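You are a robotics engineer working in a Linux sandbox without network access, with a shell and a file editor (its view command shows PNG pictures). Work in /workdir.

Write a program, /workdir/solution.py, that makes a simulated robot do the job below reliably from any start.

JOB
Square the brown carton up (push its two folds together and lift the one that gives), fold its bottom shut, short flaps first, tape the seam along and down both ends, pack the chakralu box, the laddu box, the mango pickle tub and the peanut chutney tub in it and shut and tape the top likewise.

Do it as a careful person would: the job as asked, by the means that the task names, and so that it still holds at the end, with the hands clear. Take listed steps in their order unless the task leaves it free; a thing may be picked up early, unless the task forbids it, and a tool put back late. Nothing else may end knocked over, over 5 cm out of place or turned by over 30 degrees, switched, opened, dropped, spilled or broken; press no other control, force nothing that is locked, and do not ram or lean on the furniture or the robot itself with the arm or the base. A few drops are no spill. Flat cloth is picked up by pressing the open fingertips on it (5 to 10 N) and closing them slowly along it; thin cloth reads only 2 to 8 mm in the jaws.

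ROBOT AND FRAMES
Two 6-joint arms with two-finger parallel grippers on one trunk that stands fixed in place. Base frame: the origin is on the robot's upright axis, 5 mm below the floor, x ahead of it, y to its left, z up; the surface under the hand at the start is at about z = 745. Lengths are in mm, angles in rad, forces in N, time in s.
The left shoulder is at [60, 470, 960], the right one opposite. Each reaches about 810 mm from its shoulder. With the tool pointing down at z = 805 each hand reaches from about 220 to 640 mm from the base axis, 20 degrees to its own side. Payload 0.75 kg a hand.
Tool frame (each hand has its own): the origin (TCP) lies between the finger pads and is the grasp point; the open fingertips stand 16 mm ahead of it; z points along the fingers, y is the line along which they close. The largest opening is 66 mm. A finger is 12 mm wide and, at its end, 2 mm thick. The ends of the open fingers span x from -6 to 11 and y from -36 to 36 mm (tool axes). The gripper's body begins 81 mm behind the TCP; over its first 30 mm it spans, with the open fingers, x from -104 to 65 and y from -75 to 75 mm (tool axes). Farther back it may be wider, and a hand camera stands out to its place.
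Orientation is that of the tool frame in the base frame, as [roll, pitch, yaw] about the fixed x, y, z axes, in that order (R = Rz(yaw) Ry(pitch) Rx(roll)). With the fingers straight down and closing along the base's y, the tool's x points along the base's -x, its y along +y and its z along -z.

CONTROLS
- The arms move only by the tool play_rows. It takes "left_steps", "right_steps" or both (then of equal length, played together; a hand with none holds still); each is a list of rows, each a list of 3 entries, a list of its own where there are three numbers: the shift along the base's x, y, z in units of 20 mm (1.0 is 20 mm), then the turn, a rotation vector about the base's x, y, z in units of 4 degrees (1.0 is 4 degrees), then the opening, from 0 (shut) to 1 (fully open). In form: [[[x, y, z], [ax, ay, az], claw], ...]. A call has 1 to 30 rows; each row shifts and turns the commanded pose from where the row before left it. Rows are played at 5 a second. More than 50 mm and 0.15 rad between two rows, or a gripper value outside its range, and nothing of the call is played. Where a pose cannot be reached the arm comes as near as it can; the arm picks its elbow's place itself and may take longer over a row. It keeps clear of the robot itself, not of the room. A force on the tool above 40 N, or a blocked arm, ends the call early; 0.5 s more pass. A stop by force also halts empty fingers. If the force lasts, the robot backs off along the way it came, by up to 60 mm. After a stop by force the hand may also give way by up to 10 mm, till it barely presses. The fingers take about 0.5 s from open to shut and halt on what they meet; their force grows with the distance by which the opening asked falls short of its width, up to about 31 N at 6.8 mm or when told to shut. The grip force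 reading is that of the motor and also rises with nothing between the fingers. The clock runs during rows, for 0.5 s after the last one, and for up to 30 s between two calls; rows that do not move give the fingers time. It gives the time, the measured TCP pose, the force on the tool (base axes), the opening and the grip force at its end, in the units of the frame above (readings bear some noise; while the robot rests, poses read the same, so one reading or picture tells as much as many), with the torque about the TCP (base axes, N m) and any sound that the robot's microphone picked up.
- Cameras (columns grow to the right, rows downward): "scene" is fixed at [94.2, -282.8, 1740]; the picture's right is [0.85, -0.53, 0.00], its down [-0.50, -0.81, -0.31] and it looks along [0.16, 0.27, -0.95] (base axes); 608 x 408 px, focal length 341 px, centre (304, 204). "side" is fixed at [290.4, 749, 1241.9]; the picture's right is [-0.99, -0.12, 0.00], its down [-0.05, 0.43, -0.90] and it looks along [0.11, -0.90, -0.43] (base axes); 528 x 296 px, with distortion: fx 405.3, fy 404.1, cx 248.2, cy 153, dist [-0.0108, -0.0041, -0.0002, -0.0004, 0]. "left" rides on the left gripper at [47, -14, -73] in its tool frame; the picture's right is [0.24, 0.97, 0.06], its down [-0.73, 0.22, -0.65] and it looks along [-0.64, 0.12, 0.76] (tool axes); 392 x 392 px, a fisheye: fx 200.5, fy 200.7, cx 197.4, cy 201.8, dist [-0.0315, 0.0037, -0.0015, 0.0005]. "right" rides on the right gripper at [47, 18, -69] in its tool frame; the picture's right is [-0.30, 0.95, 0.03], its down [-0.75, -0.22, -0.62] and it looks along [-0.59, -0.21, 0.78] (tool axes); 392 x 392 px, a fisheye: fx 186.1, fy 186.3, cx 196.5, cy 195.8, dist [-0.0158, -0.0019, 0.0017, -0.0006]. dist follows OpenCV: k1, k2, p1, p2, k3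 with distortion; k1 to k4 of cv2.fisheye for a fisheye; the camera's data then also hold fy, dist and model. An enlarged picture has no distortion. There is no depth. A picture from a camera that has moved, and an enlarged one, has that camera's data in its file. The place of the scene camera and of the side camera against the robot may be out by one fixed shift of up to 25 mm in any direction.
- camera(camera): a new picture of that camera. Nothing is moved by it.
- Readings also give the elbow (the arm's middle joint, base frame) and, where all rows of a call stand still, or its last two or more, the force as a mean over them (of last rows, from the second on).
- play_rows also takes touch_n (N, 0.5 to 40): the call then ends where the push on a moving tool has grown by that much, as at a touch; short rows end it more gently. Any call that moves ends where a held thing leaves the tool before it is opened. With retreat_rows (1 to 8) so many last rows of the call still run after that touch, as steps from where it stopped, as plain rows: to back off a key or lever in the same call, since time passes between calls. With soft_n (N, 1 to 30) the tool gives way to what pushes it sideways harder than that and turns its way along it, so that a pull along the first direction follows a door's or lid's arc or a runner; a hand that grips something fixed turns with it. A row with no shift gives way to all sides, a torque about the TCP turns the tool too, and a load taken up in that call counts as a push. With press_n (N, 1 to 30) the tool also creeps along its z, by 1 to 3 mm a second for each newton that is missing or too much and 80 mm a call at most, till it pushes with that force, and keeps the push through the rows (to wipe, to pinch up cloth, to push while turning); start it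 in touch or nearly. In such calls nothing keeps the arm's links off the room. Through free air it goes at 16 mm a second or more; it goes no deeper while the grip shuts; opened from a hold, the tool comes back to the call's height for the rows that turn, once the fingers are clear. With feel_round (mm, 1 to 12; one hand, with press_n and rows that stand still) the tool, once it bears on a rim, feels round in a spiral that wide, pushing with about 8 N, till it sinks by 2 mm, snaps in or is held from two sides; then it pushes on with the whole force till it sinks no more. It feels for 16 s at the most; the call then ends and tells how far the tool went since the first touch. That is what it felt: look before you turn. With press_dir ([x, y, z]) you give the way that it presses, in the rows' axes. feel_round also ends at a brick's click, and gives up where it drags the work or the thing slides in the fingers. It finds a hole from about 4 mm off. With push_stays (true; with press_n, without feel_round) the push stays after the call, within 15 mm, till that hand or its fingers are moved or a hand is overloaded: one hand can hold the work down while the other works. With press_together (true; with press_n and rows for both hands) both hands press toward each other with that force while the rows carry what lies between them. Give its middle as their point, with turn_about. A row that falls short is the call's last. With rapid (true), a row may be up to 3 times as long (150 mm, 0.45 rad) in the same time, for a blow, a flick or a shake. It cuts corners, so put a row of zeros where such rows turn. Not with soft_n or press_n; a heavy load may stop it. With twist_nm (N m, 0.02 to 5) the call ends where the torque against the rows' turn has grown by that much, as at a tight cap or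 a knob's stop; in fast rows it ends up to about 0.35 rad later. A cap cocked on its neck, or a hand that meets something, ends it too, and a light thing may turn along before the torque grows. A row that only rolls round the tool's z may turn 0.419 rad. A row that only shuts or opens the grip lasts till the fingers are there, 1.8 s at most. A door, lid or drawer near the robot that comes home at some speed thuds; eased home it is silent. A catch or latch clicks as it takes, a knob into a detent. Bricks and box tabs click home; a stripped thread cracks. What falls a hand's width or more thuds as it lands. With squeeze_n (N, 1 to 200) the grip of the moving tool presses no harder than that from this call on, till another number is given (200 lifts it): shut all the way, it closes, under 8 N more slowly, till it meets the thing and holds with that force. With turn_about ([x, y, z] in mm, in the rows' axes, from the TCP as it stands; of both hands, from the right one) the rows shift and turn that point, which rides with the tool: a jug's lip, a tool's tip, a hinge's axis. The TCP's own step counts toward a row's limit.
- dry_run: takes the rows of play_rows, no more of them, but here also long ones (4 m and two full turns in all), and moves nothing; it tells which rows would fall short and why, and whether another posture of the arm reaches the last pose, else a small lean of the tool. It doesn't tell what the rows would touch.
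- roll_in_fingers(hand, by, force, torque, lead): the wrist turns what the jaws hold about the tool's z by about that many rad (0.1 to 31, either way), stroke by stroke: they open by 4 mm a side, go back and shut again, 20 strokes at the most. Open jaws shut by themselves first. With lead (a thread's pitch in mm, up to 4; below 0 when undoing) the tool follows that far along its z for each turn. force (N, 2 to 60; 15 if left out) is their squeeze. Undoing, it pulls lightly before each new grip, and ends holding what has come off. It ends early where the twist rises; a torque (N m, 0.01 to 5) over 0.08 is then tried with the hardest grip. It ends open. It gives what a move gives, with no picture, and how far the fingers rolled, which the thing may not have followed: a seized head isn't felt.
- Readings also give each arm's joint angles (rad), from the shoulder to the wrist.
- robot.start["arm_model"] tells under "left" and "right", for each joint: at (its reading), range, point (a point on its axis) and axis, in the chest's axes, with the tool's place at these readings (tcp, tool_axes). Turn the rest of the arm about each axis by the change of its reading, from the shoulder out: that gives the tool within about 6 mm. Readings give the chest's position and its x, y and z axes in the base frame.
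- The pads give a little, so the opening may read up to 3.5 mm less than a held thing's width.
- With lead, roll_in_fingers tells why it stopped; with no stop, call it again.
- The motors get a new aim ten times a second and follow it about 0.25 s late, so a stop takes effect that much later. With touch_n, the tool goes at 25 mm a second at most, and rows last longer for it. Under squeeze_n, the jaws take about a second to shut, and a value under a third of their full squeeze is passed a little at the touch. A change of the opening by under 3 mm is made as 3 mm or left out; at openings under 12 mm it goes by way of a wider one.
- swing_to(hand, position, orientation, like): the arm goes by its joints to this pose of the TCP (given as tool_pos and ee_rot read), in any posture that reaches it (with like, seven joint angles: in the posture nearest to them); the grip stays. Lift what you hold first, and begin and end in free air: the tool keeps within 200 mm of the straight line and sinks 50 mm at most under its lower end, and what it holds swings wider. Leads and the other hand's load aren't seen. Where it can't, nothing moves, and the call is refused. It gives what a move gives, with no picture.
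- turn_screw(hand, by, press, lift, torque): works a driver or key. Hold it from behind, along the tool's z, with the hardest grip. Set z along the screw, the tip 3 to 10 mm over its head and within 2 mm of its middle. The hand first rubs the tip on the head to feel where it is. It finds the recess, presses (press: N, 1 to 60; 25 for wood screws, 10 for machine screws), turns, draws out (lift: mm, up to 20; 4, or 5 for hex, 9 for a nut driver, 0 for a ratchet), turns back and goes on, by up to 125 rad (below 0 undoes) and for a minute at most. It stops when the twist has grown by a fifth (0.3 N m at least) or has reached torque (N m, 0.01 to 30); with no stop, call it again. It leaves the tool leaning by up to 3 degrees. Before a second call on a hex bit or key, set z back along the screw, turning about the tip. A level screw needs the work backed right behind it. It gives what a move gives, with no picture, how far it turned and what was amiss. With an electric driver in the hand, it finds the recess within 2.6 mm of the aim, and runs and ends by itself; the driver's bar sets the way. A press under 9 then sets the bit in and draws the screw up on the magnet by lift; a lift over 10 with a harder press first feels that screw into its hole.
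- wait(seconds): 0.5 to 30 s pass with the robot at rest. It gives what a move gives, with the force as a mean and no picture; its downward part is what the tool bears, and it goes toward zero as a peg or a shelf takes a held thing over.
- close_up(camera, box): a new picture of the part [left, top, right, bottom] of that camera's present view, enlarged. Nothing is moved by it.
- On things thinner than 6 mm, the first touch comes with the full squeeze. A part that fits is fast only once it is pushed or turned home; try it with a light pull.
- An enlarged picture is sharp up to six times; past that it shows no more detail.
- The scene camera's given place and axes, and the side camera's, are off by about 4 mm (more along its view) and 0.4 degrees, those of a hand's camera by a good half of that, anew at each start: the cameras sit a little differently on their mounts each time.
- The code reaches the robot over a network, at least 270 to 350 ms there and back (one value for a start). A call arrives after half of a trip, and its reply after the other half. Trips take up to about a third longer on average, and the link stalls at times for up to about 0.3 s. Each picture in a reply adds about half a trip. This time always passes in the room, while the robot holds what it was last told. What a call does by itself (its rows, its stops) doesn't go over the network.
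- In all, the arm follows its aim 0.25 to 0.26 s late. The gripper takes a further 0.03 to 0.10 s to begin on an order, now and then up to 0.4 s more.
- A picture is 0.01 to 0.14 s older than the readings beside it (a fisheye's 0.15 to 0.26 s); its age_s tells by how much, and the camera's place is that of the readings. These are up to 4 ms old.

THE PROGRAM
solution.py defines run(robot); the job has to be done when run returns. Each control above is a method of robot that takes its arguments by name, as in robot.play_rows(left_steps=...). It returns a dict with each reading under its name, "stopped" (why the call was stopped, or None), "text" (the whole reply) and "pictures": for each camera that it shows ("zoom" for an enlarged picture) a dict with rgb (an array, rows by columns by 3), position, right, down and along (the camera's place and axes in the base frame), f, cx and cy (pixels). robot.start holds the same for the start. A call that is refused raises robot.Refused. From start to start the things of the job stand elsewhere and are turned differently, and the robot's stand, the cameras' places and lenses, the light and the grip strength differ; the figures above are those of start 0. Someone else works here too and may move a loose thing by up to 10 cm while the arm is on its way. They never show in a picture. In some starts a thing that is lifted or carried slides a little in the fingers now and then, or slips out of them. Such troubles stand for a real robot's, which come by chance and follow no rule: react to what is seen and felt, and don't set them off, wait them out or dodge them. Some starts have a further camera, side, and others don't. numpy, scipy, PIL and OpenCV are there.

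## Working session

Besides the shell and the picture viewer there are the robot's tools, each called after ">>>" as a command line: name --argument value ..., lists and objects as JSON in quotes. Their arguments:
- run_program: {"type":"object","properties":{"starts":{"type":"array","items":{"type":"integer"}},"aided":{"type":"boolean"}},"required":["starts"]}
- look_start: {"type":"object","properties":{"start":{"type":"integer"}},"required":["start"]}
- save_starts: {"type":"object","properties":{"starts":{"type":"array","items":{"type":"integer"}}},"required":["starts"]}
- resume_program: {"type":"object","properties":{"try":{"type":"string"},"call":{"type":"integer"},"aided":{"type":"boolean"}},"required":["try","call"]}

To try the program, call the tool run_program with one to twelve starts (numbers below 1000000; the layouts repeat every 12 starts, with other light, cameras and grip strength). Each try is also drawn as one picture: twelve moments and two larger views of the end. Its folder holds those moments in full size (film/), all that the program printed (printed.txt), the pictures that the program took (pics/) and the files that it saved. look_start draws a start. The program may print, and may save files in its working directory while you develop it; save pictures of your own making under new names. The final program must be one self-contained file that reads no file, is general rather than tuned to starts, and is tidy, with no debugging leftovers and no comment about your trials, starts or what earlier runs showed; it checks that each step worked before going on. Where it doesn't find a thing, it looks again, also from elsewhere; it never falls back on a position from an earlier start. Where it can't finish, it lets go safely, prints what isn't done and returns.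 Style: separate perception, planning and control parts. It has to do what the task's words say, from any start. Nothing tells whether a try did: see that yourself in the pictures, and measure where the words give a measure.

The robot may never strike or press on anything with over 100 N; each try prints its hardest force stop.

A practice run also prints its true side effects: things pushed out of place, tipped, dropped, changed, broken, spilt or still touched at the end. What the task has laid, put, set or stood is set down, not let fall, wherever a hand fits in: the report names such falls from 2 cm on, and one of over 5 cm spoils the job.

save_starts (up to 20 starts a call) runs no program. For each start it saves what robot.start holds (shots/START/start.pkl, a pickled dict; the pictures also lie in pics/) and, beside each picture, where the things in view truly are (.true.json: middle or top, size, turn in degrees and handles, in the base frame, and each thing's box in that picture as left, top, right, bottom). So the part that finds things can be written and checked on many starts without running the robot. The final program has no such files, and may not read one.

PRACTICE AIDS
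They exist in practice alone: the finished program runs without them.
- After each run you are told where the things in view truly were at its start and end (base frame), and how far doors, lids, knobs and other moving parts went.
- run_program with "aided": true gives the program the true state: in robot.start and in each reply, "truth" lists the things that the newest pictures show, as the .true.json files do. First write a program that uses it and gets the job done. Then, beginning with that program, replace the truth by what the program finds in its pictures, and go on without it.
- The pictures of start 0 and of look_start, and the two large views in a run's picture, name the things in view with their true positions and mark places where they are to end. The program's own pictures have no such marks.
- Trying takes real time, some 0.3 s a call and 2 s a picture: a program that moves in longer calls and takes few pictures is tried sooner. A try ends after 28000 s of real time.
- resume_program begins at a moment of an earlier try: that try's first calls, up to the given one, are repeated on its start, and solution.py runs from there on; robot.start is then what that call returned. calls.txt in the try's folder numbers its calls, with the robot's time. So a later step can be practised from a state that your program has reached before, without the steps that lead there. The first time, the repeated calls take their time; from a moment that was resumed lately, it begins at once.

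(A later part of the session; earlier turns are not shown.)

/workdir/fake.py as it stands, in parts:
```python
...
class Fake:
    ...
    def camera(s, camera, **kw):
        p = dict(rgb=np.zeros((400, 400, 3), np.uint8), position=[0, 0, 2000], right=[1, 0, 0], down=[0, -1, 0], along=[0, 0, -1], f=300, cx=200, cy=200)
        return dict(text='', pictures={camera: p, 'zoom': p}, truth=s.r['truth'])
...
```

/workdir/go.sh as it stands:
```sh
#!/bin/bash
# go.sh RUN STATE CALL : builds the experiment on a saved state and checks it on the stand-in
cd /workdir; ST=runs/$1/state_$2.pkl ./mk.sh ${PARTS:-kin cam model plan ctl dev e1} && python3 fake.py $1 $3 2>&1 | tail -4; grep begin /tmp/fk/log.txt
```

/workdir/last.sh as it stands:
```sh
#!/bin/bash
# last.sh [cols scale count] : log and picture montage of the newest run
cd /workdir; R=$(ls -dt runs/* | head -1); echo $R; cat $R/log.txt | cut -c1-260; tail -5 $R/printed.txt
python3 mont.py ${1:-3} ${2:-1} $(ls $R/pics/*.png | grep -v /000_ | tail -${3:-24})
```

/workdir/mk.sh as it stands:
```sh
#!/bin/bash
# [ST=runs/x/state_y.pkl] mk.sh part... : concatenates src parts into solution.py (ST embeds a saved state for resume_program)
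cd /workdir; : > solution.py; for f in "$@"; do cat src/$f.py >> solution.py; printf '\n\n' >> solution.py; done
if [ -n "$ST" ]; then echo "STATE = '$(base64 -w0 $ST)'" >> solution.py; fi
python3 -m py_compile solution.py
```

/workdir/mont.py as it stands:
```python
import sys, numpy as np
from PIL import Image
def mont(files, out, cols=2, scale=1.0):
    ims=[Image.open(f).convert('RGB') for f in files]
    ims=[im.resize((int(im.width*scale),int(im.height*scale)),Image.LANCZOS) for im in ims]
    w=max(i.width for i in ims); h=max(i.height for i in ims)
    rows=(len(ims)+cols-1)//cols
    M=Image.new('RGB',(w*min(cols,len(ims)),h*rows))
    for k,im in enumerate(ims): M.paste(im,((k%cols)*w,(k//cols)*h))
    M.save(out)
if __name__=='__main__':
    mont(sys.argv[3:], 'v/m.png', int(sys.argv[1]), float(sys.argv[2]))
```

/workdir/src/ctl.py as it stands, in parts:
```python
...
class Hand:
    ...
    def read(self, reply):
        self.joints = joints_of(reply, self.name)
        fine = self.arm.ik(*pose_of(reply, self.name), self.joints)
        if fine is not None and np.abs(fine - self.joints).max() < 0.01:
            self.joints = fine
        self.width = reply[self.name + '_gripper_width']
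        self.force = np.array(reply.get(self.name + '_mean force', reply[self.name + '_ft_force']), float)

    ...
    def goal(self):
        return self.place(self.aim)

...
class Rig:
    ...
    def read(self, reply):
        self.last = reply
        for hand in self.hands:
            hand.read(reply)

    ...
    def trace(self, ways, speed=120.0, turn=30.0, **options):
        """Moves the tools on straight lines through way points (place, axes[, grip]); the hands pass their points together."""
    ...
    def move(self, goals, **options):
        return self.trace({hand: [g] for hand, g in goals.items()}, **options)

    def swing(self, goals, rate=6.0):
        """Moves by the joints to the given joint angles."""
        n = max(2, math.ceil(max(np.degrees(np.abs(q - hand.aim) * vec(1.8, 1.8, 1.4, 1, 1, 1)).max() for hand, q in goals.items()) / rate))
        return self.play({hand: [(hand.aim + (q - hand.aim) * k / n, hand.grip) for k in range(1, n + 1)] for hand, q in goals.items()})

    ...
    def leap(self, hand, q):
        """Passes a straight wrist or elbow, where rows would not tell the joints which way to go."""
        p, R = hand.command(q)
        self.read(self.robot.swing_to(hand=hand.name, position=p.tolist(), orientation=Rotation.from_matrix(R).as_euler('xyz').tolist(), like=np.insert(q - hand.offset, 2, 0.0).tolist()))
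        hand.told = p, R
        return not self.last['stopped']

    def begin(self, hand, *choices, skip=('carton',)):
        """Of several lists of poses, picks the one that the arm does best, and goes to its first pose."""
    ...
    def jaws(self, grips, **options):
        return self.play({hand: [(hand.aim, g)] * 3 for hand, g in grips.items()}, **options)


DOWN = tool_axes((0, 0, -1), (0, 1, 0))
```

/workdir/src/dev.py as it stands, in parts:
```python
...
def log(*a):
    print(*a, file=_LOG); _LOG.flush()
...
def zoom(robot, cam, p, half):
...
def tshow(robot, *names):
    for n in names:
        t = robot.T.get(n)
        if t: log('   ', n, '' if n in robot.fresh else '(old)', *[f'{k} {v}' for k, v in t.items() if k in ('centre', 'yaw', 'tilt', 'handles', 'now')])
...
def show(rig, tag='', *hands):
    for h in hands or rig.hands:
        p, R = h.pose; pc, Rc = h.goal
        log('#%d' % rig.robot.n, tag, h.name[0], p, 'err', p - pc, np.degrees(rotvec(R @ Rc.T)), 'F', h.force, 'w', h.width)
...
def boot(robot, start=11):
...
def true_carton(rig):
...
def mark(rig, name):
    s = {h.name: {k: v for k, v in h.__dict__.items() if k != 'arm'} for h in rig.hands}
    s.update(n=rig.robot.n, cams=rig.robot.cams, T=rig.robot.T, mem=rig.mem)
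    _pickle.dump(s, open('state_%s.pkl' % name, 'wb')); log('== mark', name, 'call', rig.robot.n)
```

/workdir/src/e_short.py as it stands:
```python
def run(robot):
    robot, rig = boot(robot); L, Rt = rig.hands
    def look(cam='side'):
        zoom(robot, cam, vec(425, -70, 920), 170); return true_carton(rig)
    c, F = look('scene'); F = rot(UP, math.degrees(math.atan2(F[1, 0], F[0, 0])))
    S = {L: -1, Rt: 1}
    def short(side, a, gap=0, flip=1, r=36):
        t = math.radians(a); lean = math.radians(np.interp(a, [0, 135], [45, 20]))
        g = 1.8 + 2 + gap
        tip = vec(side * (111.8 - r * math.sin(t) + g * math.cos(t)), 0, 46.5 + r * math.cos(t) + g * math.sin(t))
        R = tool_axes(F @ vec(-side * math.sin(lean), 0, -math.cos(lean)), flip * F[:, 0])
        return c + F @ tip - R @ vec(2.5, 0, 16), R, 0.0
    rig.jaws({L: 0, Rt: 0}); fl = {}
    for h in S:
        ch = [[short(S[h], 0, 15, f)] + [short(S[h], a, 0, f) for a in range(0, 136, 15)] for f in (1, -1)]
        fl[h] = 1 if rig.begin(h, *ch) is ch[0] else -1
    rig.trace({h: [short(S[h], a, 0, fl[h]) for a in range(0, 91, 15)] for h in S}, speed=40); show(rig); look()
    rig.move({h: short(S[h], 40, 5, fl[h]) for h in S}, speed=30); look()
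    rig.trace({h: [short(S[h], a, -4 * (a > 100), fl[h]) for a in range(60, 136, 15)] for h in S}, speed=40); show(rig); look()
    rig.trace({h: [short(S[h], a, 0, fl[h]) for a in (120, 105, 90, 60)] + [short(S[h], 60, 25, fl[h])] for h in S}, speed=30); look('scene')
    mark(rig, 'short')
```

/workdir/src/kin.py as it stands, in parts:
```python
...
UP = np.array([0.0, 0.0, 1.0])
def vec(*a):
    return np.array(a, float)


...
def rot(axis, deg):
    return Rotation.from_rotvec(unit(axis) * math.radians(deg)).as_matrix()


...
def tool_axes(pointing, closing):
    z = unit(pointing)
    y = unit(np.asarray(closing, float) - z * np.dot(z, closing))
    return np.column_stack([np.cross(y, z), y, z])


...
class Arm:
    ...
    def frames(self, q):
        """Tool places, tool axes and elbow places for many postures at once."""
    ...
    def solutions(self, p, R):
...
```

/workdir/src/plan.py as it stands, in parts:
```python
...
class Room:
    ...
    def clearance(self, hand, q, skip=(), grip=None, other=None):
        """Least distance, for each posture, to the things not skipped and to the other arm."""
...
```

```bash
cd /workdir && ./last.sh 4 0.55 8
```

```text
runs/032_start11
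    carton [428.5 -76.4 868.1] az -65.9 up [-0.0, 0.0, 1.0] skew 88.5 [[0, 82, 0, 81], [0, 0, 0, 0]] n 11 res 0.7
begin left gap 11 [ 32.5  28.7  78.   57.   48.7 -70.6]
begin right gap 30 [  49.2   28.5   61.5   -2.4   84.9 -154.8]
#75  r [400.3 -89.8 927.2] err [ 0.1 -0.7  3.5] [ 0.3 -0.2  0.2] F [1.2 1.2 3.9] w 47.0
    carton [428.6 -76.4 868. ] az -65.9 up [-0.0, 0.0, 1.0] skew 88.5 [[0, 82, 0, 81], [0, 0, 1, 0]] n 11 res 0.7
#77  r [400.3 -89.7 918.9] err [ 0.1 -0.6  5.2] [ 0.6 -0.4  0.3] F [2.2 1.2 5.2] w 51.4
    carton [428.6 -77.  868. ] az -65.7 up [0.0, 0.0, 1.0] skew 88.5 [[0, 88, 0, 87], [0, 0, 1, 0]] n 11 res 0.8
#79  r [400.6 -89.4 915.3] err [ 0.4 -0.3  7.6] [ 0.5 -0.4 -0. ] F [ 5.   1.2 12.9] w 51.4
    carton [428.8 -76.5 868. ] az -65.8 up [-0.0, 0.0, 1.0] skew 88.6 [[0, 91, 0, 90], [0, 0, 1, 0]] n 11 res 0.6
#81  r [400.5 -89.5 917. ] err [ 0.3 -0.4  7.3] [ 0.3 -0.4 -0. ] F [-2.3 -3.1  2.7] w 51.4
    carton [428.8 -76.5 868. ] az -65.8 up [-0.0, 0.0, 1.0] skew 88.6 [[0, 90, 0, 88], [0, 0, 1, 0]] n 11 res 0.6
#83  l [424.1  22.6 977.8] err [ 9.6  5.3 12.5] [-1.  -0.9  1.2] F [14.4 -5.9  2.1] w 0.0
#83  r [399.6 -88.6 917.2] err [-0.6  0.5  7.5] [ 0.4 -0.2  0.6] F [-0.7  0.9  4.3] w 51.4
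    carton [427.8 -75.5 868. ] az -65.2 up [0.0, 0.0, 1.0] skew 88.6 [[0, 90, 44, 88], [0, 0, 1, 0]] n 11 res 0.6
#85  l [406.5   9.  936.8] err [ 1.8 -4.  16.9] [-1.5 -0.9  0.1] F [ 4.3 -1.5 10.2] w 0.0
#85  r [399.6 -88.7 917.1] err [-0.6  0.4  7.4] [ 0.4 -0.2  0.4] F [ 0.9  1.9 -3.1] w 51.8
    carton [427.8 -76.  869.6] az -64.8 up [0.01, -0.01, 1.0] skew 88.8 [[0, 91, 90, 90], [0, 0, 0, 0]] n 11 res 0.7
begin right gap 16 [ 65.9   4.5 104.3 -31.1  44.6  58.1]
    carton [428.  -77.4 868. ] az -64.6 up [0.0, -0.0, 1.0] skew 88.8 [[0, 88, 53, 86], [0, 0, 0, 0]] n 11 res 0.6
== mark far call 93
begin left gap -0 [ 31.6  44.3  65.9  62.2  56.2 -75.8]
#96  l [484.4  16.4 922.1] err [2.5 1.7 3.3] [ 0.3 -0.2  0.5] F [17.4 -7.8 -0.3] w 0.0
#96  r [345.5 -67.6 996.6] err [-0.8 -0.4  3.2] [ 0.1 -0.3 -0.3] F [-9.1 -9.9 -0.4] w 65.9
    carton [428.4 -80.1 881.9] az -62.5 up [0.0, -0.21, 0.98] skew 88.7 [[5, 88, 53, 86], [0, 0, 0, 0]] n 11 res 0.5
#98  l [499.4  29.  923.3] err [17.5 14.3  4.5] [ 0.4 -0.9  2.4] F [20.7 -2.2  0.5] w 0.0
#98  r [366.3 -53.6 988.5] err [-5.5  1.5 10.6] [ 0.8 -0.4 -0.1] F [-15.8 -12.9   7.3] w 65.9
    carton [444.7 -71.8 881.4] az -61.9 up [0.0, -0.27, 0.96] skew 88.4 [[14, 88, 52, 86], [0, 0, 8, 0]] n 11 res 0.6
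#100  l [491.3  20.8 932.5] err [ 9.4  6.1 13.7] [-0.5 -1.2  1.3] F [11.8 -1.9  0.3] w 0.0
#100  r [390.7 -45.2 941.5] err [ 1.8  1.8 16.9] [ 0.8 -1.7  0.4] F [-3.4 -1.9 15.1] w 65.9
    carton [451.7 -70.3 867.2] az -54.4 up [0.0, -0.01, 1.0] skew 87.4 [[90, 90, 52, 90], [2, 0, 13, 0]] n 11 res 0.7
    carton [452.2 -70.4 868.1] az -54.9 up [0.0, -0.0, 1.0] skew 87.8 [[53, 89, 52, 89], [1, 0, 3, 0]] n 11 res 0.6
== mark tent call 104
```

View /workdir/v/m.png

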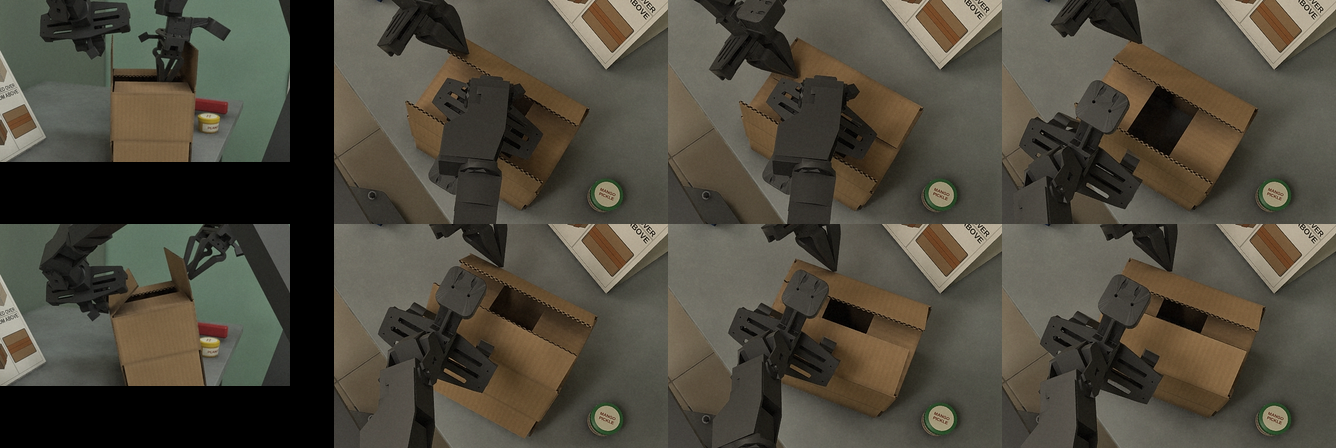

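```bash
cd /workdir && cp src/e1.py src/e_long.py
cat > src/eg.py <<'E'
GL = vec(-66, -17.5, -6); ROLLER = vec(141.5, -50.5, 2)
def gun_cargo():
    b = [(x, -17.5, 0, 19) for x in (-140, -115, -90, -65, -40)] + [(37 + 28 * math.cos(a), 8.5 + 28 * math.sin(a), 0, 33) for a in np.arange(6) * np.pi / 3]
    b += [(x, y, z, r) for x, y, r in ((141.5, -50.5, 13), (122, -38, 16), (100, -26, 20)) for z in (-16, 0, 16)]
    b = np.array(b, float); b[:, :3] = (b[:, :3] - GL) @ DOWN
    return b
def helpers(c, F):
    def at(tip, pointing, closing, grip=0.0, flip=False):
        R = tool_axes(F @ vec(*pointing), F @ vec(*closing))
        if (R[2, 0] > 0) != flip: R = R @ rot(UP, 180)
        return c + F @ vec(*tip) - R @ vec(2.5, 0, 16), R, grip
    def gun(u, z, pitch, v=0):
        Gk = F @ rot((0, 1, 0), pitch) @ rot((1, 0, 0), 90)
        return c + F @ vec(u, v, z) + Gk @ (GL - ROLLER), Gk @ DOWN, 0.0
    return at, gun
E
cat > src/e1.py <<'E'
def run(robot):
    robot, rig = boot(robot); L, Rt = rig.hands
    def look(cam='side'):
        zoom(robot, cam, vec(445, -70, 920), 170); return true_carton(rig)
    c, F = look('scene'); F = rot(UP, math.degrees(math.atan2(F[1, 0], F[0, 0]))); at, gun = helpers(c, F)
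    hold = lambda z, grip: at((-75, 0, z), (0.8, 0, -0.6), (0, 1, 0), grip)
    rig.begin(L, [hold(115, 0.8), hold(40, 0.5)]); rig.jaws({L: 0.8})
    t = robot.T['red tape gun']; g = np.array(t['centre']); G = rot(UP, t['yaw'])
    grasp = g + G @ GL; R = G @ DOWN
    nl = vec(141.5, -61, -29); nose = g + G @ nl
    way = []
    for a in range(5, 76, 5):
        Gk = G @ rot((0, 1, 0), 20 * math.sin(math.radians(a))) @ rot((1, 0, 0), a)
        way.append((nose + Gk @ (GL - nl), Gk @ DOWN))
    Gk = G @ rot((0, 1, 0), 20) @ rot((1, 0, 0), 90)
    top = (nose + Gk @ (GL - nl) + 60 * UP, Gk @ DOWN)
    rig.begin(Rt, [(grasp + UP * 70, R), (grasp, R)] + way + [top], skip=('red tape gun',))
    rig.jaws({Rt: 0.7}); rig.move({Rt: (grasp, R, 0.7)}, speed=60)
    rig.jaws({Rt: 0}); show(rig, 'shut', Rt)
    Rt.load = DOWN.T @ (vec(20, 0, -3) - GL), 1.5
    rig.trace({Rt: way}, speed=60, turn=20)
    Rt.load = Rt.load[0], 2.5
    rig.move({Rt: top}, speed=60, turn=20); show(rig, 'lifted', Rt)
    del rig.room.things['red tape gun']; Rt.cargo = gun_cargo()
    rig.begin(Rt, [gun(150, 5, 88), gun(126, 5, 88), gun(126, 60, 88), gun(0, 64, 80), gun(-110, 64, 35), gun(-126, 5, 35)], skip=('carton',))
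    show(rig, 'ready'); look('scene'); robot.camera(camera='right')
    mark(rig, 'gun')
    rig.trace({L: [hold(80, 0.8), hold(60, 0.6), hold(40, 0.5)]}, speed=30); show(rig, '', L); look('scene')
    rig.move({L: hold(25, 0.5)}, speed=30); show(rig, '', L); look('scene'); look()
    mark(rig, 'held')
E
sed -i 's/PARTS:-kin cam model plan ctl dev e1/PARTS:-kin cam model plan ctl dev eg e1/' go.sh; ./go.sh 032_start11 tent 104
```

```text
    ~~~~~~~~~^^^^^^^^^^^^^^^^^^^^^^^^^^^^^^^^^^^^
  File "solution.py", line 530, in begin
    raise Failed('the %s hand cannot reach %s' % (hand.name, np.round(choices[0][-1][0])))
Failed: the left hand cannot reach [404.   2. 920.]
```

```bash
cd /workdir && sed -i 's/at((-75, 0, z), (0.8, 0, -0.6), (0, 1, 0), grip)/at((-75, 0, z), (0.85, -0.3, -0.43), (0.33, 0.94, 0), grip)/' src/e1.py; ./go.sh 032_start11 tent 104
```

```text
    ~~~~~~~~~^^^^^^^^^^^^^^^^^^^^^^^^^^^^^^^^^^^^^^^^^^^^^^^^^^^^^^^^^^^^^^^^^^^^^^^^^^^^^^^^^^^^^^^^^^^^^^^^^^^^^^^^^^^^^^^^^^^^^^^^^^^^^^^^^
  File "solution.py", line 530, in begin
    raise Failed('the %s hand cannot reach %s' % (hand.name, np.round(choices[0][-1][0])))
Failed: the right hand cannot reach [ 310.  168. 1019.]
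begin left gap 16 [  42.7   20.3   98.    86.9   31.2 -103.1]
begin right gap 8 [  4.2  14.4 116.9   0.   48.7   7.2]
```

```bash
cd /workdir && cat > ol.py <<'E'
# offline: loads the library parts
import sys, pickle
for _f in ('kin','cam','model','plan','ctl','eg'): exec(open(f'/workdir/src/{_f}.py').read())
np.set_printoptions(precision=0,suppress=True,linewidth=200)
E
python3 - <<'E'
exec(open('/workdir/ol.py').read())
A=Arm('right')
for c,az in (((452,-70,868),-55),((425,-70,868),-65)):
    at,gun=helpers(vec(*c),rot(UP,az))
    for g in [(150, 5, 88), (126, 60, 88), (0, 64, 80), (-110, 64, 60),(-110, 64, 35), (-126, 5, 50), (-126, 5, 35)]:
        print(g,[np.degrees(q) for q in A.solutions(*gun(*g)[:2])])
E
```

```text
(150, 5, 88) [array([ 24.,  11., 112., 159.,  34.,  15.]), array([  24.,   11.,  112.,  -21.,  -34., -165.])]
(126, 60, 88) [array([ 27.,   5., 108., 161.,  24.,  16.]), array([  27.,    5.,  108.,  -19.,  -24., -164.])]
(0, 64, 80) [array([  52.,    7.,  105., -141.,   27.,  -46.]), array([ 52.,   7., 105.,  39., -27., 134.])]
(-110, 64, 60) [array([  74.,   23.,   83., -109.,   42.,  -95.]), array([ 74.,  23.,  83.,  71., -42.,  85.])]
(-110, 64, 35) [array([  80.,   36.,   71., -106.,   48., -121.]), array([ 80.,  36.,  71.,  74., -48.,  59.])]
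(-126, 5, 50) [array([  78.,   34.,   80., -113.,   48.,  -97.]), array([ 78.,  34.,  80.,  67., -48.,  83.])]
(-126, 5, 35) [array([  82.,   43.,   71., -111.,   51., -114.]), array([ 82.,  43.,  71.,  69., -51.,  66.])]
(150, 5, 88) [array([  31.,    1.,  125., -170.,   37.,  -10.]), array([ 31.,   1., 125.,  10., -37., 170.])]
(126, 60, 88) [array([  35.,   -4.,  118., -156.,   27.,  -23.]), array([ 35.,  -4., 118.,  24., -27., 157.])]
(0, 64, 80) [array([  60.,    7.,  105., -118.,   40.,  -66.]), array([ 60.,   7., 105.,  62., -40., 114.])]
(-110, 64, 60) [array([  77.,   31.,   70.,  -99.,   53., -106.]), array([ 77.,  31.,  70.,  81., -53.,  74.])]
(-110, 64, 35) [array([  82.,   48.,   49.,  -95.,   57., -137.]), array([ 82.,  48.,  49.,  85., -57.,  43.])]
(-126, 5, 50) [array([  80.,   44.,   62., -101.,   57., -111.]), array([ 80.,  44.,  62.,  79., -57.,  69.])]
(-126, 5, 35) [array([  83.,   56.,   46.,  -97.,   58., -131.]), array([ 83.,  56.,  46.,  83., -58.,  49.])]
```

```bash
cd /workdir && python3 - <<'E'
s=open('src/e1.py').read()
s=s.replace("""    hold = lambda""","""    S = {L: -1, Rt: 1}
    def side(c, F, s, gap):
        return helpers(c, F)[0]((s * (113.6 + 4 + gap), 0, 10), (-s * 0.64, 0, -0.77), (0, 1, 0), 1.0)
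    c1, F1 = vec(420, -65, c[2]), rot(UP, -68)
    for h in S: rig.begin(h, [side(c, F, S[h], 20), side(c, F, S[h], -5), side(c1, F1, S[h], -5), side(c1, F1, S[h], 20)]); rig.jaws({h: 1})
    rig.move({h: side(c, F, S[h], -5) for h in S}, speed=30)
    rig.move({h: side(c1, F1, S[h], -5) for h in S}, speed=30)
    rig.move({h: side(c1, F1, S[h], 20) for h in S}, speed=30)
    c, F = look('scene'); F = rot(UP, math.degrees(math.atan2(F[1, 0], F[0, 0]))); at, gun = helpers(c, F)
    mark(rig, 'tent')
    hold = lambda""")
open('src/e1.py','w').write(s)
E
./go.sh 032_start11 tent 104
```

```text
    ~~~~~~~~~^^^^^^^^^^^^^^^^^^^^^^^^^^^^^^^^^^^^^^^^^^^^^^^^^^^^^^^^^^^^^^^^^^^^^^^^^^^^^^^^^^^^^^^^^^^^^^^^^^^^^^^^^^^^^^^^^^^^^^^^^^^^^^^^^
  File "solution.py", line 530, in begin
    raise Failed('the %s hand cannot reach %s' % (hand.name, np.round(choices[0][-1][0])))
Failed: the right hand cannot reach [ 310.  168. 1019.]
begin left gap 21 [ 51.1  19.1 107.4  18.   14.7 -22.9]
begin right gap 20 [  17.5   49.6   52.1   38.3   90.  -108.4]
begin left gap 17 [  42.7   20.3   98.    86.9   31.2 -103.1]
begin right gap 8 [  4.2  14.4 116.9   0.   48.7   7.2]
```

>>> resume_program --try "032_start11" --call 104 --aided true

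```text
start 11: the program ran to its end; ended at 338 s after 26 calls; force stops 0; side effects: parcel back bottom is still touched; parcel front bottom is still touched; parcel gun is still touched; picture: runs/033_start11/film.png
truly, at the start (base frame, mm): brown carton middle [446.0, 51.0, 744.0], turned -79.0 degrees; chakralu box middle [569.0, 262.0, 762.0], turned -157.0 degrees; brown carton inside top [402.0, 43.0, 820.0], turned -79.0 degrees; laddu box middle [435.0, 315.0, 760.0], turned -155.0 degrees; mango pickle tub middle [531.0, -264.0, 761.0], turned -56.0 degrees; peanut chutney tub middle [350.0, -313.0, 761.0], turned -83.0 degrees; brown carton back bottom flap middle [386.0, -113.0, 753.0], turned to 0.0 degrees (shut 90.0, open 0.0); brown carton back wall middle [474.0, -96.0, 753.0], turned to 178.0 degrees (shut 90.0, open 0.0); brown carton left bottom flap middle [356.0, 70.0, 750.0], turned to 0.0 degrees (shut 90.0, open 0.0); brown carton front bottom flap middle [359.0, 35.0, 744.0], turned to 0.0 degrees (shut 90.0, open 0.0); brown carton left wall middle [440.0, 85.0, 750.0], turned to 2.0 degrees (shut 90.0, open 0.0); brown carton back top flap middle [561.0, -80.0, 753.0], turned to 0.0 degrees (shut 90.0, open 0.0); brown carton left top flap middle [523.0, 101.0, 750.0], turned to 0.0 degrees (shut 90.0, open 0.0); brown carton front top flap middle [533.0, 67.0, 744.0], turned to 0.0 degrees (shut 90.0, open 0.0); red tape gun middle [482.0, -432.0, 771.0], turned -3.0 degrees
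truly, at the end (base frame, mm): brown carton middle [372.0, -87.0, 868.0], turned -66.0 degrees; chakralu box middle [569.0, 262.0, 762.0], turned -157.0 degrees; brown carton inside top [442.0, -56.0, 913.0], turned -66.0 degrees; laddu box middle [435.0, 315.0, 760.0], turned -155.0 degrees; mango pickle tub middle [534.0, -264.0, 761.0], turned -56.0 degrees; peanut chutney tub middle [350.0, -313.0, 761.0], turned -83.0 degrees; brown carton left bottom flap middle [413.0, 8.0, 915.0], turned to 90.0 degrees (shut 90.0, open 0.0); brown carton left wall middle [398.0, 44.0, 868.0], turned to 87.9 degrees (shut 90.0, open 0.0); brown carton front bottom flap middle [407.0, -72.0, 919.0], turned to 90.3 degrees (shut 90.0, open 0.0); brown carton back bottom flap middle [480.0, -46.0, 919.0], turned to 90.3 degrees (shut 90.0, open 0.0); red tape gun middle [571.0, -215.0, 1024.0], turned 21.0 degrees; brown carton back wall middle [515.0, -30.0, 868.0], turned to 92.1 degrees (shut 90.0, open 0.0); brown carton left top flap middle [399.0, 43.0, 783.0], turned to 0.4 degrees (shut 90.0, open 0.0); brown carton right bottom flap middle [474.0, -126.0, 915.0], turned to 90.0 degrees (shut 90.0, open 0.0); brown carton back top flap middle [513.0, -31.0, 779.0], turned to 2.5 degrees (shut 90.0, open 0.0); brown carton front top flap middle [372.0, -87.0, 779.0], turned to 0.8 degrees (shut 90.0, open 0.0)
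truly, parts that move: brown carton back bottom flap turns from 90 (shut) to 0 (open) degrees: 0 at the start, 0 to 90.3 on the way, 90.3 at the end; brown carton back wall turns from 90 (shut) to 0 (open) degrees: 178 at the start, 91.1 to 178 on the way, 92.1 at the end; brown carton left bottom flap turns from 90 (shut) to 0 (open) degrees: 0 at the start, 0 to 90 on the way, 90 at the end; brown carton front bottom flap turns from 90 (shut) to 0 (open) degrees: 0 at the start, -0.1 to 90.3 on the way, 90.3 at the end; brown carton left wall turns from 90 (shut) to 0 (open) degrees: 2 at the start, 2 to 88.8 on the way, 87.9 at the end; brown carton back top flap turns from 90 (shut) to 0 (open) degrees: 0 at the start, 0 to 12.9 on the way, 2.5 at the end; brown carton left top flap turns from 90 (shut) to 0 (open) degrees: 0 at the start, 0 to 0.4 on the way, 0.4 at the end; brown carton front top flap turns from 90 (shut) to 0 (open) degrees: 0 at the start, 0 to 1.6 on the way, 0.8 at the end
```

```bash
cd /workdir && ./last.sh 3 0.7 6
```

```text
runs/033_start11
    carton [452.2 -70.4 868.1] az -54.9 up [0.0, -0.0, 1.0] skew 87.8 [[53, 89, 52, 89], [1, 0, 3, 0]] n 11 res 0.6
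begin left gap 21 [ 52.9  19.  107.4   5.4  13.9  -6.7]
begin right gap 20 [  17.9   55.5   40.6   37.9   96.1 -107.2]
    carton [442.  -58.9 868.1] az -66.1 up [-0.0, 0.0, 1.0] skew 87.7 [[53, 89, 52, 89], [1, 0, 3, 0]] n 11 res 0.6
== mark tent call 113
begin left gap 17 [  38.    21.6   95.9   81.4   42.4 -103.6]
begin right gap 8 [  4.2  14.4 116.9   0.   48.7   7.2]
#119 shut r [ 416.3 -447.5  766.8] err [ 1.1 -1.5  1.8] [-0.3 -0.2 -0.3] F [ 0.1 -0.2  4.7] w 21.8
#121 lifted r [ 440.3 -515.1  916.7] err [ 1.2 -1.3  2.8] [-0.1  0.   0.2] F [  9.9  -5.1 -12. ] w 21.8
begin right gap 23 [  32.1    4.4  120.2 -165.6   35.4  -13.8]
#123 ready l [408.7  22.  995.8] err [-1.9 -1.   3.5] [-0.3  0.2 -0.3] F [ 9.6 -9.5 -2.3] w 52.9
#123 ready r [ 522.  -216.6 1085.9] err [ 1.6 -0.2  4.3] [ 0.7 -0.4 -0.3] F [10.9  6.6 -8.8] w 21.8
    carton [442.  -58.9 868.1] az -66.1 up [0.0, -0.0, 1.0] skew 87.7 [[53, 89, 52, 89], [1, 0, 2, 0]] n 10 res 0.6
== mark gun call 125
#126  l [412.7  20.6 934.4] err [ 2.1 -2.4 17.2] [-1.7 -0.2  0.4] F [ 3.2 -4.  11.9] w 33.3
    carton [443.4 -58.8 868.1] az -66.3 up [0.0, -0.0, 1.0] skew 87.9 [[90, 90, 90, 90], [1, 0, 2, 0]] n 10 res 0.7
#128  l [414.3  17.8 934. ] err [ 3.6 -5.2 31.8] [-3.3 -0.5  0.4] F [ 0.7 -1.3 19.1] w 33.3
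    carton [443.4 -58.8 868.1] az -66.3 up [0.0, -0.0, 1.0] skew 87.9 [[90, 90, 90, 90], [1, 0, 2, 0]] n 10 res 0.7
    carton [443.4 -58.8 868.1] az -66.3 up [0.0, -0.0, 1.0] skew 87.9 [[90, 90, 90, 90], [1, 0, 2, 0]] n 10 res 0.7
== mark held call 130
```

View /workdir/v/m.png

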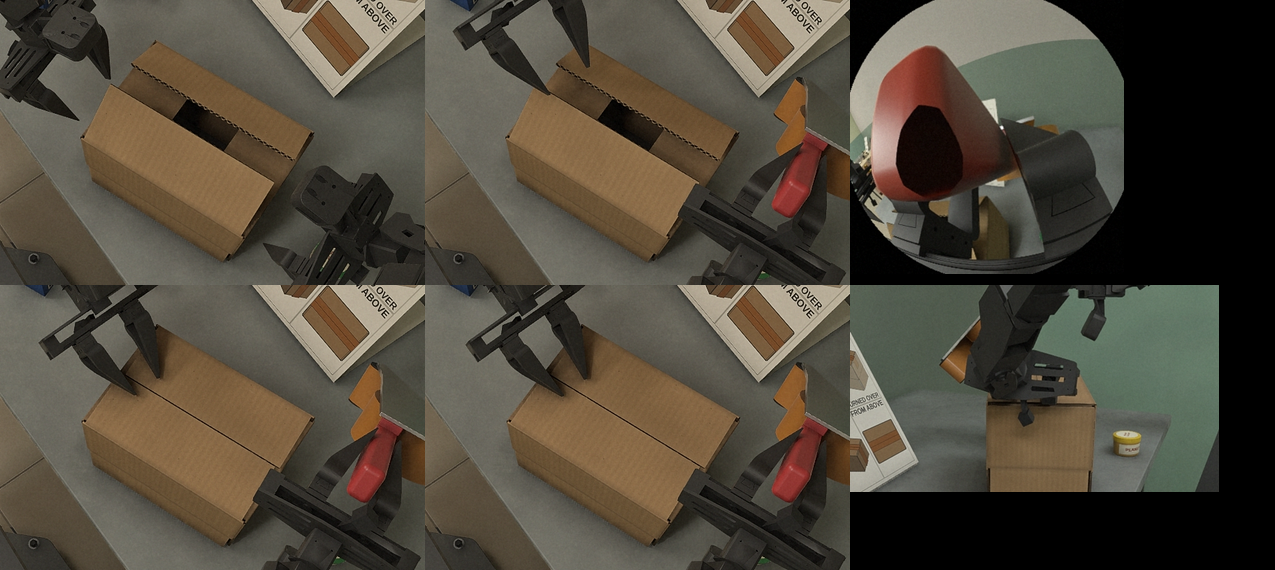

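```bash
cd /workdir && python3 - <<'E'
s=open('src/e1.py').read()
i=s.index("    S = {L"); j=s.index("    hold = lambda")
open('src/e_shift.py','w').write(s[:j])
s=s[:i]+s[j:]
s=s.replace("""    rig.begin(Rt, [gun(150, 5, 88), gun(126, 5, 88), gun(126, 60, 88), gun(0, 64, 80), gun(-110, 64, 35), gun(-126, 5, 35)], skip=('carton',))
""","""    goal = [q for q in Rt.arm.solutions(gun(160, 60, 85)[0] - Rt.base, gun(160, 60, 85)[1]) if q[4] < 0][0]
    log(np.degrees(Rt.aim), np.degrees(goal))
    via = np.radians([0, -5, 92, 90, 0, 0]); via[5] = (goal[5] + Rt.aim[5]) / 2
    for a, b in ((Rt.aim, via), (via, goal)):
        qs = np.linspace(a, b, 8); log(100 * Rt.arm.frames(qs)[1][:, 2, 2], rig.room.clearance(Rt, qs))
    via[4] = 0.25; rig.swing({Rt: via}); rig.leap(Rt, via * vec(1, 1, 1, 1, -1, 1)); rig.swing({Rt: goal})
    rig.move({Rt: gun(150, 5, 85)})
""")
s=s.replace("""    rig.move({L: hold(25, 0.5)}, speed=30); show(rig, '', L); look('scene'); look()\n""","")
open('src/e1.py','w').write(s)
E
sed -i 's/GL = vec(-66, -17.5, -6)/GL = vec(-56, -17.5, -8)/' src/eg.py; ./go.sh 033_start11 tent 113; cat /tmp/fk/log.txt | grep '^\['
```

```text
fake ok
begin left gap 17 [  38.    21.6   95.9   81.4   42.4 -103.7]
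begin right gap 6 [  4.   16.1 114.7   0.   49.2   7. ]
[-32.3  43.3  95.   67.3 109.  -32.1] [ 32.1   0.2 115.3  18.5 -26.7 158.4]
[  0.  -21.2 -34.4 -38.4 -33.9 -23.   -8.8   5.2] [ 57.1  57.5  85.2 132.  186.8 204.5 210.8 214.5]
[ 5.2 -0.7 -4.3 -5.7 -5.4 -3.9 -1.9  0. ] [214.5 214.3 214.  213.6 198.6 154.5  98.3  34.6]
```

```bash
cd /workdir && sed -i 's/via\[4\] = 0.25; rig.swing({Rt: via})/via[4] = 0.25; rig.move({Rt: Rt.place(via)}); log(np.degrees(Rt.aim))/' src/e1.py; ./go.sh 033_start11 tent 113; cat /tmp/fk/log.txt | grep '^\[' | tail -1
```

```text
fake ok
begin left gap 17 [  38.    21.6   95.9   81.4   42.4 -103.7]
begin right gap 6 [  4.   16.1 114.7   0.   49.2   7. ]
[ 0.  -5.  92.  90.  14.3 63.1]
```

>>> resume_program --try "033_start11" --call 113 --aided true

```text
start 11: the program ran to its end; ended at 335 s after 17 calls; force stops 0; side effects: parcel back bottom is still touched; parcel front bottom is still touched; parcel gun is still touched; picture: runs/034_start11/film.png
truly, at the start (base frame, mm): brown carton middle [446.0, 51.0, 744.0], turned -79.0 degrees; chakralu box middle [569.0, 262.0, 762.0], turned -157.0 degrees; brown carton inside top [402.0, 43.0, 820.0], turned -79.0 degrees; laddu box middle [435.0, 315.0, 760.0], turned -155.0 degrees; mango pickle tub middle [531.0, -264.0, 761.0], turned -56.0 degrees; peanut chutney tub middle [350.0, -313.0, 761.0], turned -83.0 degrees; brown carton back bottom flap middle [386.0, -113.0, 753.0], turned to 0.0 degrees (shut 90.0, open 0.0); brown carton back wall middle [474.0, -96.0, 753.0], turned to 178.0 degrees (shut 90.0, open 0.0); brown carton left bottom flap middle [356.0, 70.0, 750.0], turned to 0.0 degrees (shut 90.0, open 0.0); brown carton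 front bottom flap middle [359.0, 35.0, 744.0], turned to 0.0 degrees (shut 90.0, open 0.0); brown carton left wall middle [440.0, 85.0, 750.0], turned to 2.0 degrees (shut 90.0, open 0.0); brown carton back top flap middle [561.0, -80.0, 753.0], turned to 0.0 degrees (shut 90.0, open 0.0); brown carton left top flap middle [523.0, 101.0, 750.0], turned to 0.0 degrees (shut 90.0, open 0.0); brown carton front top flap middle [533.0, 67.0, 744.0], turned to 0.0 degrees (shut 90.0, open 0.0); red tape gun middle [482.0, -432.0, 771.0], turned -3.0 degrees
truly, at the end (base frame, mm): brown carton middle [370.0, -87.0, 868.0], turned -66.0 degrees; chakralu box middle [569.0, 262.0, 762.0], turned -157.0 degrees; brown carton inside top [440.0, -56.0, 913.0], turned -66.0 degrees; laddu box middle [435.0, 315.0, 760.0], turned -155.0 degrees; mango pickle tub middle [534.0, -264.0, 761.0], turned -56.0 degrees; peanut chutney tub middle [350.0, -313.0, 761.0], turned -83.0 degrees; brown carton left bottom flap middle [410.0, 8.0, 915.0], turned to 90.0 degrees (shut 90.0, open 0.0); brown carton left wall middle [396.0, 43.0, 868.0], turned to 87.8 degrees (shut 90.0, open 0.0); red tape gun middle [519.0, -228.0, 1016.0], turned -40.0 degrees; brown carton back bottom flap middle [478.0, -46.0, 919.0], turned to 90.3 degrees (shut 90.0, open 0.0); brown carton front bottom flap middle [405.0, -72.0, 919.0], turned to 90.3 degrees (shut 90.0, open 0.0); brown carton back wall middle [513.0, -30.0, 868.0], turned to 92.2 degrees (shut 90.0, open 0.0); brown carton left top flap middle [396.0, 43.0, 783.0], turned to 0.4 degrees (shut 90.0, open 0.0); brown carton right bottom flap middle [473.0, -126.0, 915.0], turned to 90.0 degrees (shut 90.0, open 0.0); brown carton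 back top flap middle [511.0, -31.0, 779.0], turned to 2.5 degrees (shut 90.0, open 0.0); brown carton front top flap middle [371.0, -87.0, 779.0], turned to 0.7 degrees (shut 90.0, open 0.0)
truly, parts that move: brown carton back bottom flap turns from 90 (shut) to 0 (open) degrees: 0 at the start, 0 to 90.3 on the way, 90.3 at the end; brown carton back wall turns from 90 (shut) to 0 (open) degrees: 178 at the start, 92.2 to 178 on the way, 92.2 at the end; brown carton left bottom flap turns from 90 (shut) to 0 (open) degrees: 0 at the start, 0 to 90 on the way, 90 at the end; brown carton front bottom flap turns from 90 (shut) to 0 (open) degrees: 0 at the start, 0 to 90.3 on the way, 90.3 at the end; brown carton left wall turns from 90 (shut) to 0 (open) degrees: 2 at the start, 2 to 87.8 on the way, 87.8 at the end; brown carton back top flap turns from 90 (shut) to 0 (open) degrees: 0 at the start, 0 to 3 on the way, 2.5 at the end; brown carton left top flap turns from 90 (shut) to 0 (open) degrees: 0 at the start, 0 to 0.4 on the way, 0.4 at the end; brown carton front top flap turns from 90 (shut) to 0 (open) degrees: 0 at the start, 0 to 0.7 on the way, 0.7 at the end
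```

```bash
cd /workdir && ./last.sh 3 0.7 3
```

```text
runs/034_start11
    carton [442.  -58.9 868.1] az -66.1 up [-0.0, 0.0, 1.0] skew 87.7 [[53, 89, 52, 89], [1, 0, 3, 0]] n 11 res 0.6
begin left gap 17 [  38.    21.6   95.9   81.4   42.4 -103.6]
begin right gap 6 [  4.   16.1 114.7   0.   49.2   7. ]
#120 shut r [ 425.8 -448.2  763.8] err [ 0.6 -1.6  0.8] [-0.3 -0.1 -0.1] F [-2.6 -0.5  4.4] w 21.8
#122 lifted r [ 449.4 -513.1  913.9] err [ 0.9 -0.8  3.5] [-0.1  0.2  0.3] F [  8.9  -5.5 -12.4] w 21.8
[-32.3  43.3  95.   67.3 109.  -32.1] [ 32.1   0.2 115.3  18.6 -26.7 158.3]
[  0.  -21.2 -34.4 -38.4 -33.9 -23.   -8.8   5.2] [ 57.1  57.5  85.2 132.1 186.9 204.5 210.8 214.5]
[ 5.2 -0.7 -4.3 -5.7 -5.4 -3.9 -1.9  0. ] [214.5 214.3 214.  213.6 198.6 154.5  98.2  34.6]
[ 0.  -5.  92.  90.  14.3 63.1]
#126 ready l [411.2  23.3 992.3] err [0.6 0.3 0.1] [ 0.   0.5 -0.3] F [-9.3  7.1 -0.3] w 52.9
#126 ready r [ 518.4 -206.6 1078.7] err [ 0.3 -0.2  6. ] [ 0.5 -0.5 -0.3] F [1.5 0.  1.5] w 21.8
    carton [442.  -58.9 868.1] az -66.1 up [0.0, -0.0, 1.0] skew 87.7 [[53, 89, 52, 89], [1, 0, 2, 0]] n 10 res 0.6
== mark gun call 128
#129  l [412.4  20.3 934.2] err [ 1.8 -2.7 17. ] [-1.7 -0.2  0.3] F [ 3.1 -2.7 11.6] w 33.3
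    carton [441.5 -58.9 868.1] az -66.0 up [0.0, 0.0, 1.0] skew 87.8 [[90, 90, 90, 90], [1, 0, 2, 0]] n 10 res 0.7
== mark held call 130
```

View /workdir/v/m.png

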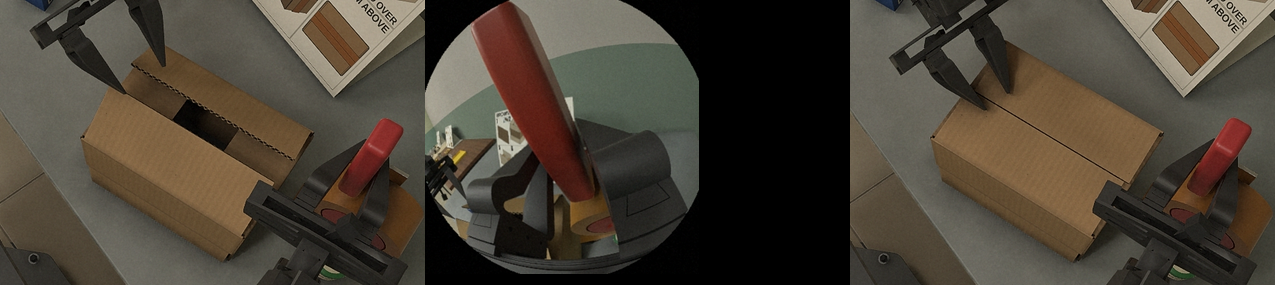

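```bash
cd /workdir && cp src/e1.py src/e_gun.py
cat > src/e1.py <<'E'
def run(robot):
    robot, rig = boot(robot); L, Rt = rig.hands
    def look(cam='side'):
        zoom(robot, cam, vec(455, -90, 920), 150); tshow(robot, 'red tape gun'); return true_carton(rig)
    c, F = look('scene'); F = rot(UP, math.degrees(math.atan2(F[1, 0], F[0, 0]))); at, gun = helpers(c, F)
    known = set(robot.T)
    rig.move({Rt: gun(126, 5, 85)}, speed=20); show(rig, '', Rt); look('scene')
    rig.move({Rt: gun(112, 5, 85)}, speed=20); show(rig, '', Rt); look('scene')
    rig.move({Rt: gun(112, 48, 85)}, speed=20); show(rig, '', Rt); look('scene')
    rig.trace({Rt: [gun(110, 58, 82), gun(100, 60, 80), gun(70, 54, 80)]}, speed=20); show(rig, '', Rt); look('scene')
    rig.trace({Rt: [gun(20, 54, 80)]}, speed=20); show(rig, '', Rt); look('scene'); robot.camera(camera='right')
    log(set(robot.T) - known)
    mark(rig, 'half')
E
./go.sh 034_start11 held 130
```

```text
fake ok
```

>>> resume_program --try "034_start11" --call 130 --aided true

```text
start 11: the program ran to its end; ended at 354 s after 12 calls; force stops 0; side effects: parcel back bottom is still touched; parcel front bottom is still touched; parcel gun is still touched; picture: runs/035_start11/film.png
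truly, at the start (base frame, mm): brown carton middle [446.0, 51.0, 744.0], turned -79.0 degrees; chakralu box middle [569.0, 262.0, 762.0], turned -157.0 degrees; brown carton inside top [402.0, 43.0, 820.0], turned -79.0 degrees; laddu box middle [435.0, 315.0, 760.0], turned -155.0 degrees; mango pickle tub middle [531.0, -264.0, 761.0], turned -56.0 degrees; peanut chutney tub middle [350.0, -313.0, 761.0], turned -83.0 degrees; brown carton back bottom flap middle [386.0, -113.0, 753.0], turned to 0.0 degrees (shut 90.0, open 0.0); brown carton back wall middle [474.0, -96.0, 753.0], turned to 178.0 degrees (shut 90.0, open 0.0); brown carton left bottom flap middle [356.0, 70.0, 750.0], turned to 0.0 degrees (shut 90.0, open 0.0); brown carton front bottom flap middle [359.0, 35.0, 744.0], turned to 0.0 degrees (shut 90.0, open 0.0); brown carton left wall middle [440.0, 85.0, 750.0], turned to 2.0 degrees (shut 90.0, open 0.0); brown carton back top flap middle [561.0, -80.0, 753.0], turned to 0.0 degrees (shut 90.0, open 0.0); brown carton left top flap middle [523.0, 101.0, 750.0], turned to 0.0 degrees (shut 90.0, open 0.0); brown carton front top flap middle [533.0, 67.0, 744.0], turned to 0.0 degrees (shut 90.0, open 0.0); red tape gun middle [482.0, -432.0, 771.0], turned -3.0 degrees
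truly, at the end (base frame, mm): brown carton middle [370.0, -87.0, 868.0], turned -66.0 degrees; chakralu box middle [569.0, 262.0, 762.0], turned -157.0 degrees; brown carton inside top [440.0, -56.0, 913.0], turned -66.0 degrees; laddu box middle [435.0, 315.0, 760.0], turned -155.0 degrees; mango pickle tub middle [534.0, -264.0, 761.0], turned -56.0 degrees; peanut chutney tub middle [350.0, -313.0, 761.0], turned -83.0 degrees; brown carton left bottom flap middle [410.0, 8.0, 915.0], turned to 90.0 degrees (shut 90.0, open 0.0); brown carton left wall middle [396.0, 44.0, 868.0], turned to 87.8 degrees (shut 90.0, open 0.0); red tape gun middle [466.0, -101.0, 1081.0], turned -47.0 degrees; brown carton back bottom flap middle [478.0, -46.0, 919.0], turned to 90.3 degrees (shut 90.0, open 0.0); brown carton front bottom flap middle [405.0, -72.0, 919.0], turned to 90.3 degrees (shut 90.0, open 0.0); brown carton back wall middle [513.0, -30.0, 868.0], turned to 92.2 degrees (shut 90.0, open 0.0); brown carton left top flap middle [396.0, 43.0, 783.0], turned to 0.4 degrees (shut 90.0, open 0.0); brown carton right bottom flap middle [473.0, -125.0, 915.0], turned to 90.0 degrees (shut 90.0, open 0.0); brown carton back top flap middle [511.0, -31.0, 779.0], turned to 2.5 degrees (shut 90.0, open 0.0); brown carton front top flap middle [371.0, -87.0, 779.0], turned to 0.7 degrees (shut 90.0, open 0.0)
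truly, parts that move: brown carton back bottom flap turns from 90 (shut) to 0 (open) degrees: 0 at the start, 0 to 90.3 on the way, 90.3 at the end; brown carton back wall turns from 90 (shut) to 0 (open) degrees: 178 at the start, 92.2 to 178 on the way, 92.2 at the end; brown carton left bottom flap turns from 90 (shut) to 0 (open) degrees: 0 at the start, 0 to 90 on the way, 90 at the end; brown carton front bottom flap turns from 90 (shut) to 0 (open) degrees: 0 at the start, 0 to 90.3 on the way, 90.3 at the end; brown carton left wall turns from 90 (shut) to 0 (open) degrees: 2 at the start, 2 to 87.8 on the way, 87.8 at the end; brown carton back top flap turns from 90 (shut) to 0 (open) degrees: 0 at the start, 0 to 2.5 on the way, 2.5 at the end; brown carton left top flap turns from 90 (shut) to 0 (open) degrees: 0 at the start, 0 to 0.4 on the way, 0.4 at the end; brown carton front top flap turns from 90 (shut) to 0 (open) degrees: 0 at the start, 0 to 0.8 on the way, 0.7 at the end
```

```bash
cd /workdir && ./last.sh 3 0.7 6
```

```text
runs/035_start11
    red tape gun  centre [522.0, -229.0, 1019.0] yaw -37.0 tilt 93 handles [[508.0, -208.0, 1111.0]]
    carton [441.5 -58.8 868.1] az -66.0 up [0.0, -0.0, 1.0] skew 87.8 [[90, 90, 90, 90], [1, 0, 2, 0]] n 10 res 0.6
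#132  r [ 508.8 -186.  1079.3] err [ 0.6 -1.9  6.6] [ 0.7 -0.4 -0.1] F [-8.4 -6.4 -2.8] w 21.8
    red tape gun  centre [513.0, -208.0, 1021.0] yaw -34.0 tilt 93 handles [[499.0, -187.0, 1113.0]]
    carton [441.5 -58.8 868.1] az -66.0 up [0.0, -0.0, 1.0] skew 87.8 [[90, 90, 90, 90], [1, 0, 2, 0]] n 10 res 0.6
#134  r [ 505.5 -176.2 1078.5] err [ 2.9 -4.9  5.8] [-1.2 -1.2 -0.5] F [ -7.4 -10.7  -1.5] w 21.8
    red tape gun  centre [511.0, -200.0, 1021.0] yaw -45.0 tilt 93 handles [[494.0, -175.0, 1111.0]]
    carton [441.5 -58.8 868.1] az -66.0 up [0.0, -0.0, 1.0] skew 87.8 [[90, 90, 90, 90], [1, 0, 2, 0]] n 10 res 0.6
#136  r [ 503.2 -175.1 1120.3] err [ 0.7 -3.8  4.6] [-1.2 -1.1 -0.1] F [  2.   -0.9 -11.7] w 21.8
    red tape gun  centre [509.0, -200.0, 1063.0] yaw -46.0 tilt 93 handles [[492.0, -174.0, 1153.0]]
    carton [441.5 -58.3 868.7] az -66.0 up [0.01, -0.0, 1.0] skew 87.8 [[90, 90, 90, 90], [1, 0, 2, 0]] n 10 res 0.5
#138 play_rows heard: rip
#138  r [ 477.6 -119.4 1137.6] err [-0.7 -2.4 15.2] [ 0.5 -1.5 -0. ] F [-5.3 -8.7  1.4] w 21.8
    red tape gun  centre [485.0, -146.0, 1082.0] yaw -48.0 tilt 94 handles [[466.0, -117.0, 1170.0]]
    carton [441.5 -58.7 868.1] az -66.0 up [0.0, -0.0, 1.0] skew 87.8 [[90, 90, 90, 90], [1, 0, 2, 0]] n 11 res 0.6
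#140 play_rows heard: rip, rip
#140  r [ 457.5  -74.4 1137.8] err [-0.5 -3.1 15.5] [ 0.8 -1.5 -0.2] F [-5.2 -9.5  0.2] w 21.8
    red tape gun  centre [466.0, -101.0, 1081.0] yaw -47.0 tilt 94 handles [[446.0, -72.0, 1170.0]]
    carton [441.5 -58.7 868.1] az -66.0 up [0.0, -0.0, 1.0] skew 87.8 [[90, 90, 90, 90], [1, 0, 2, 0]] n 11 res 0.6
set()
== mark half call 142
```

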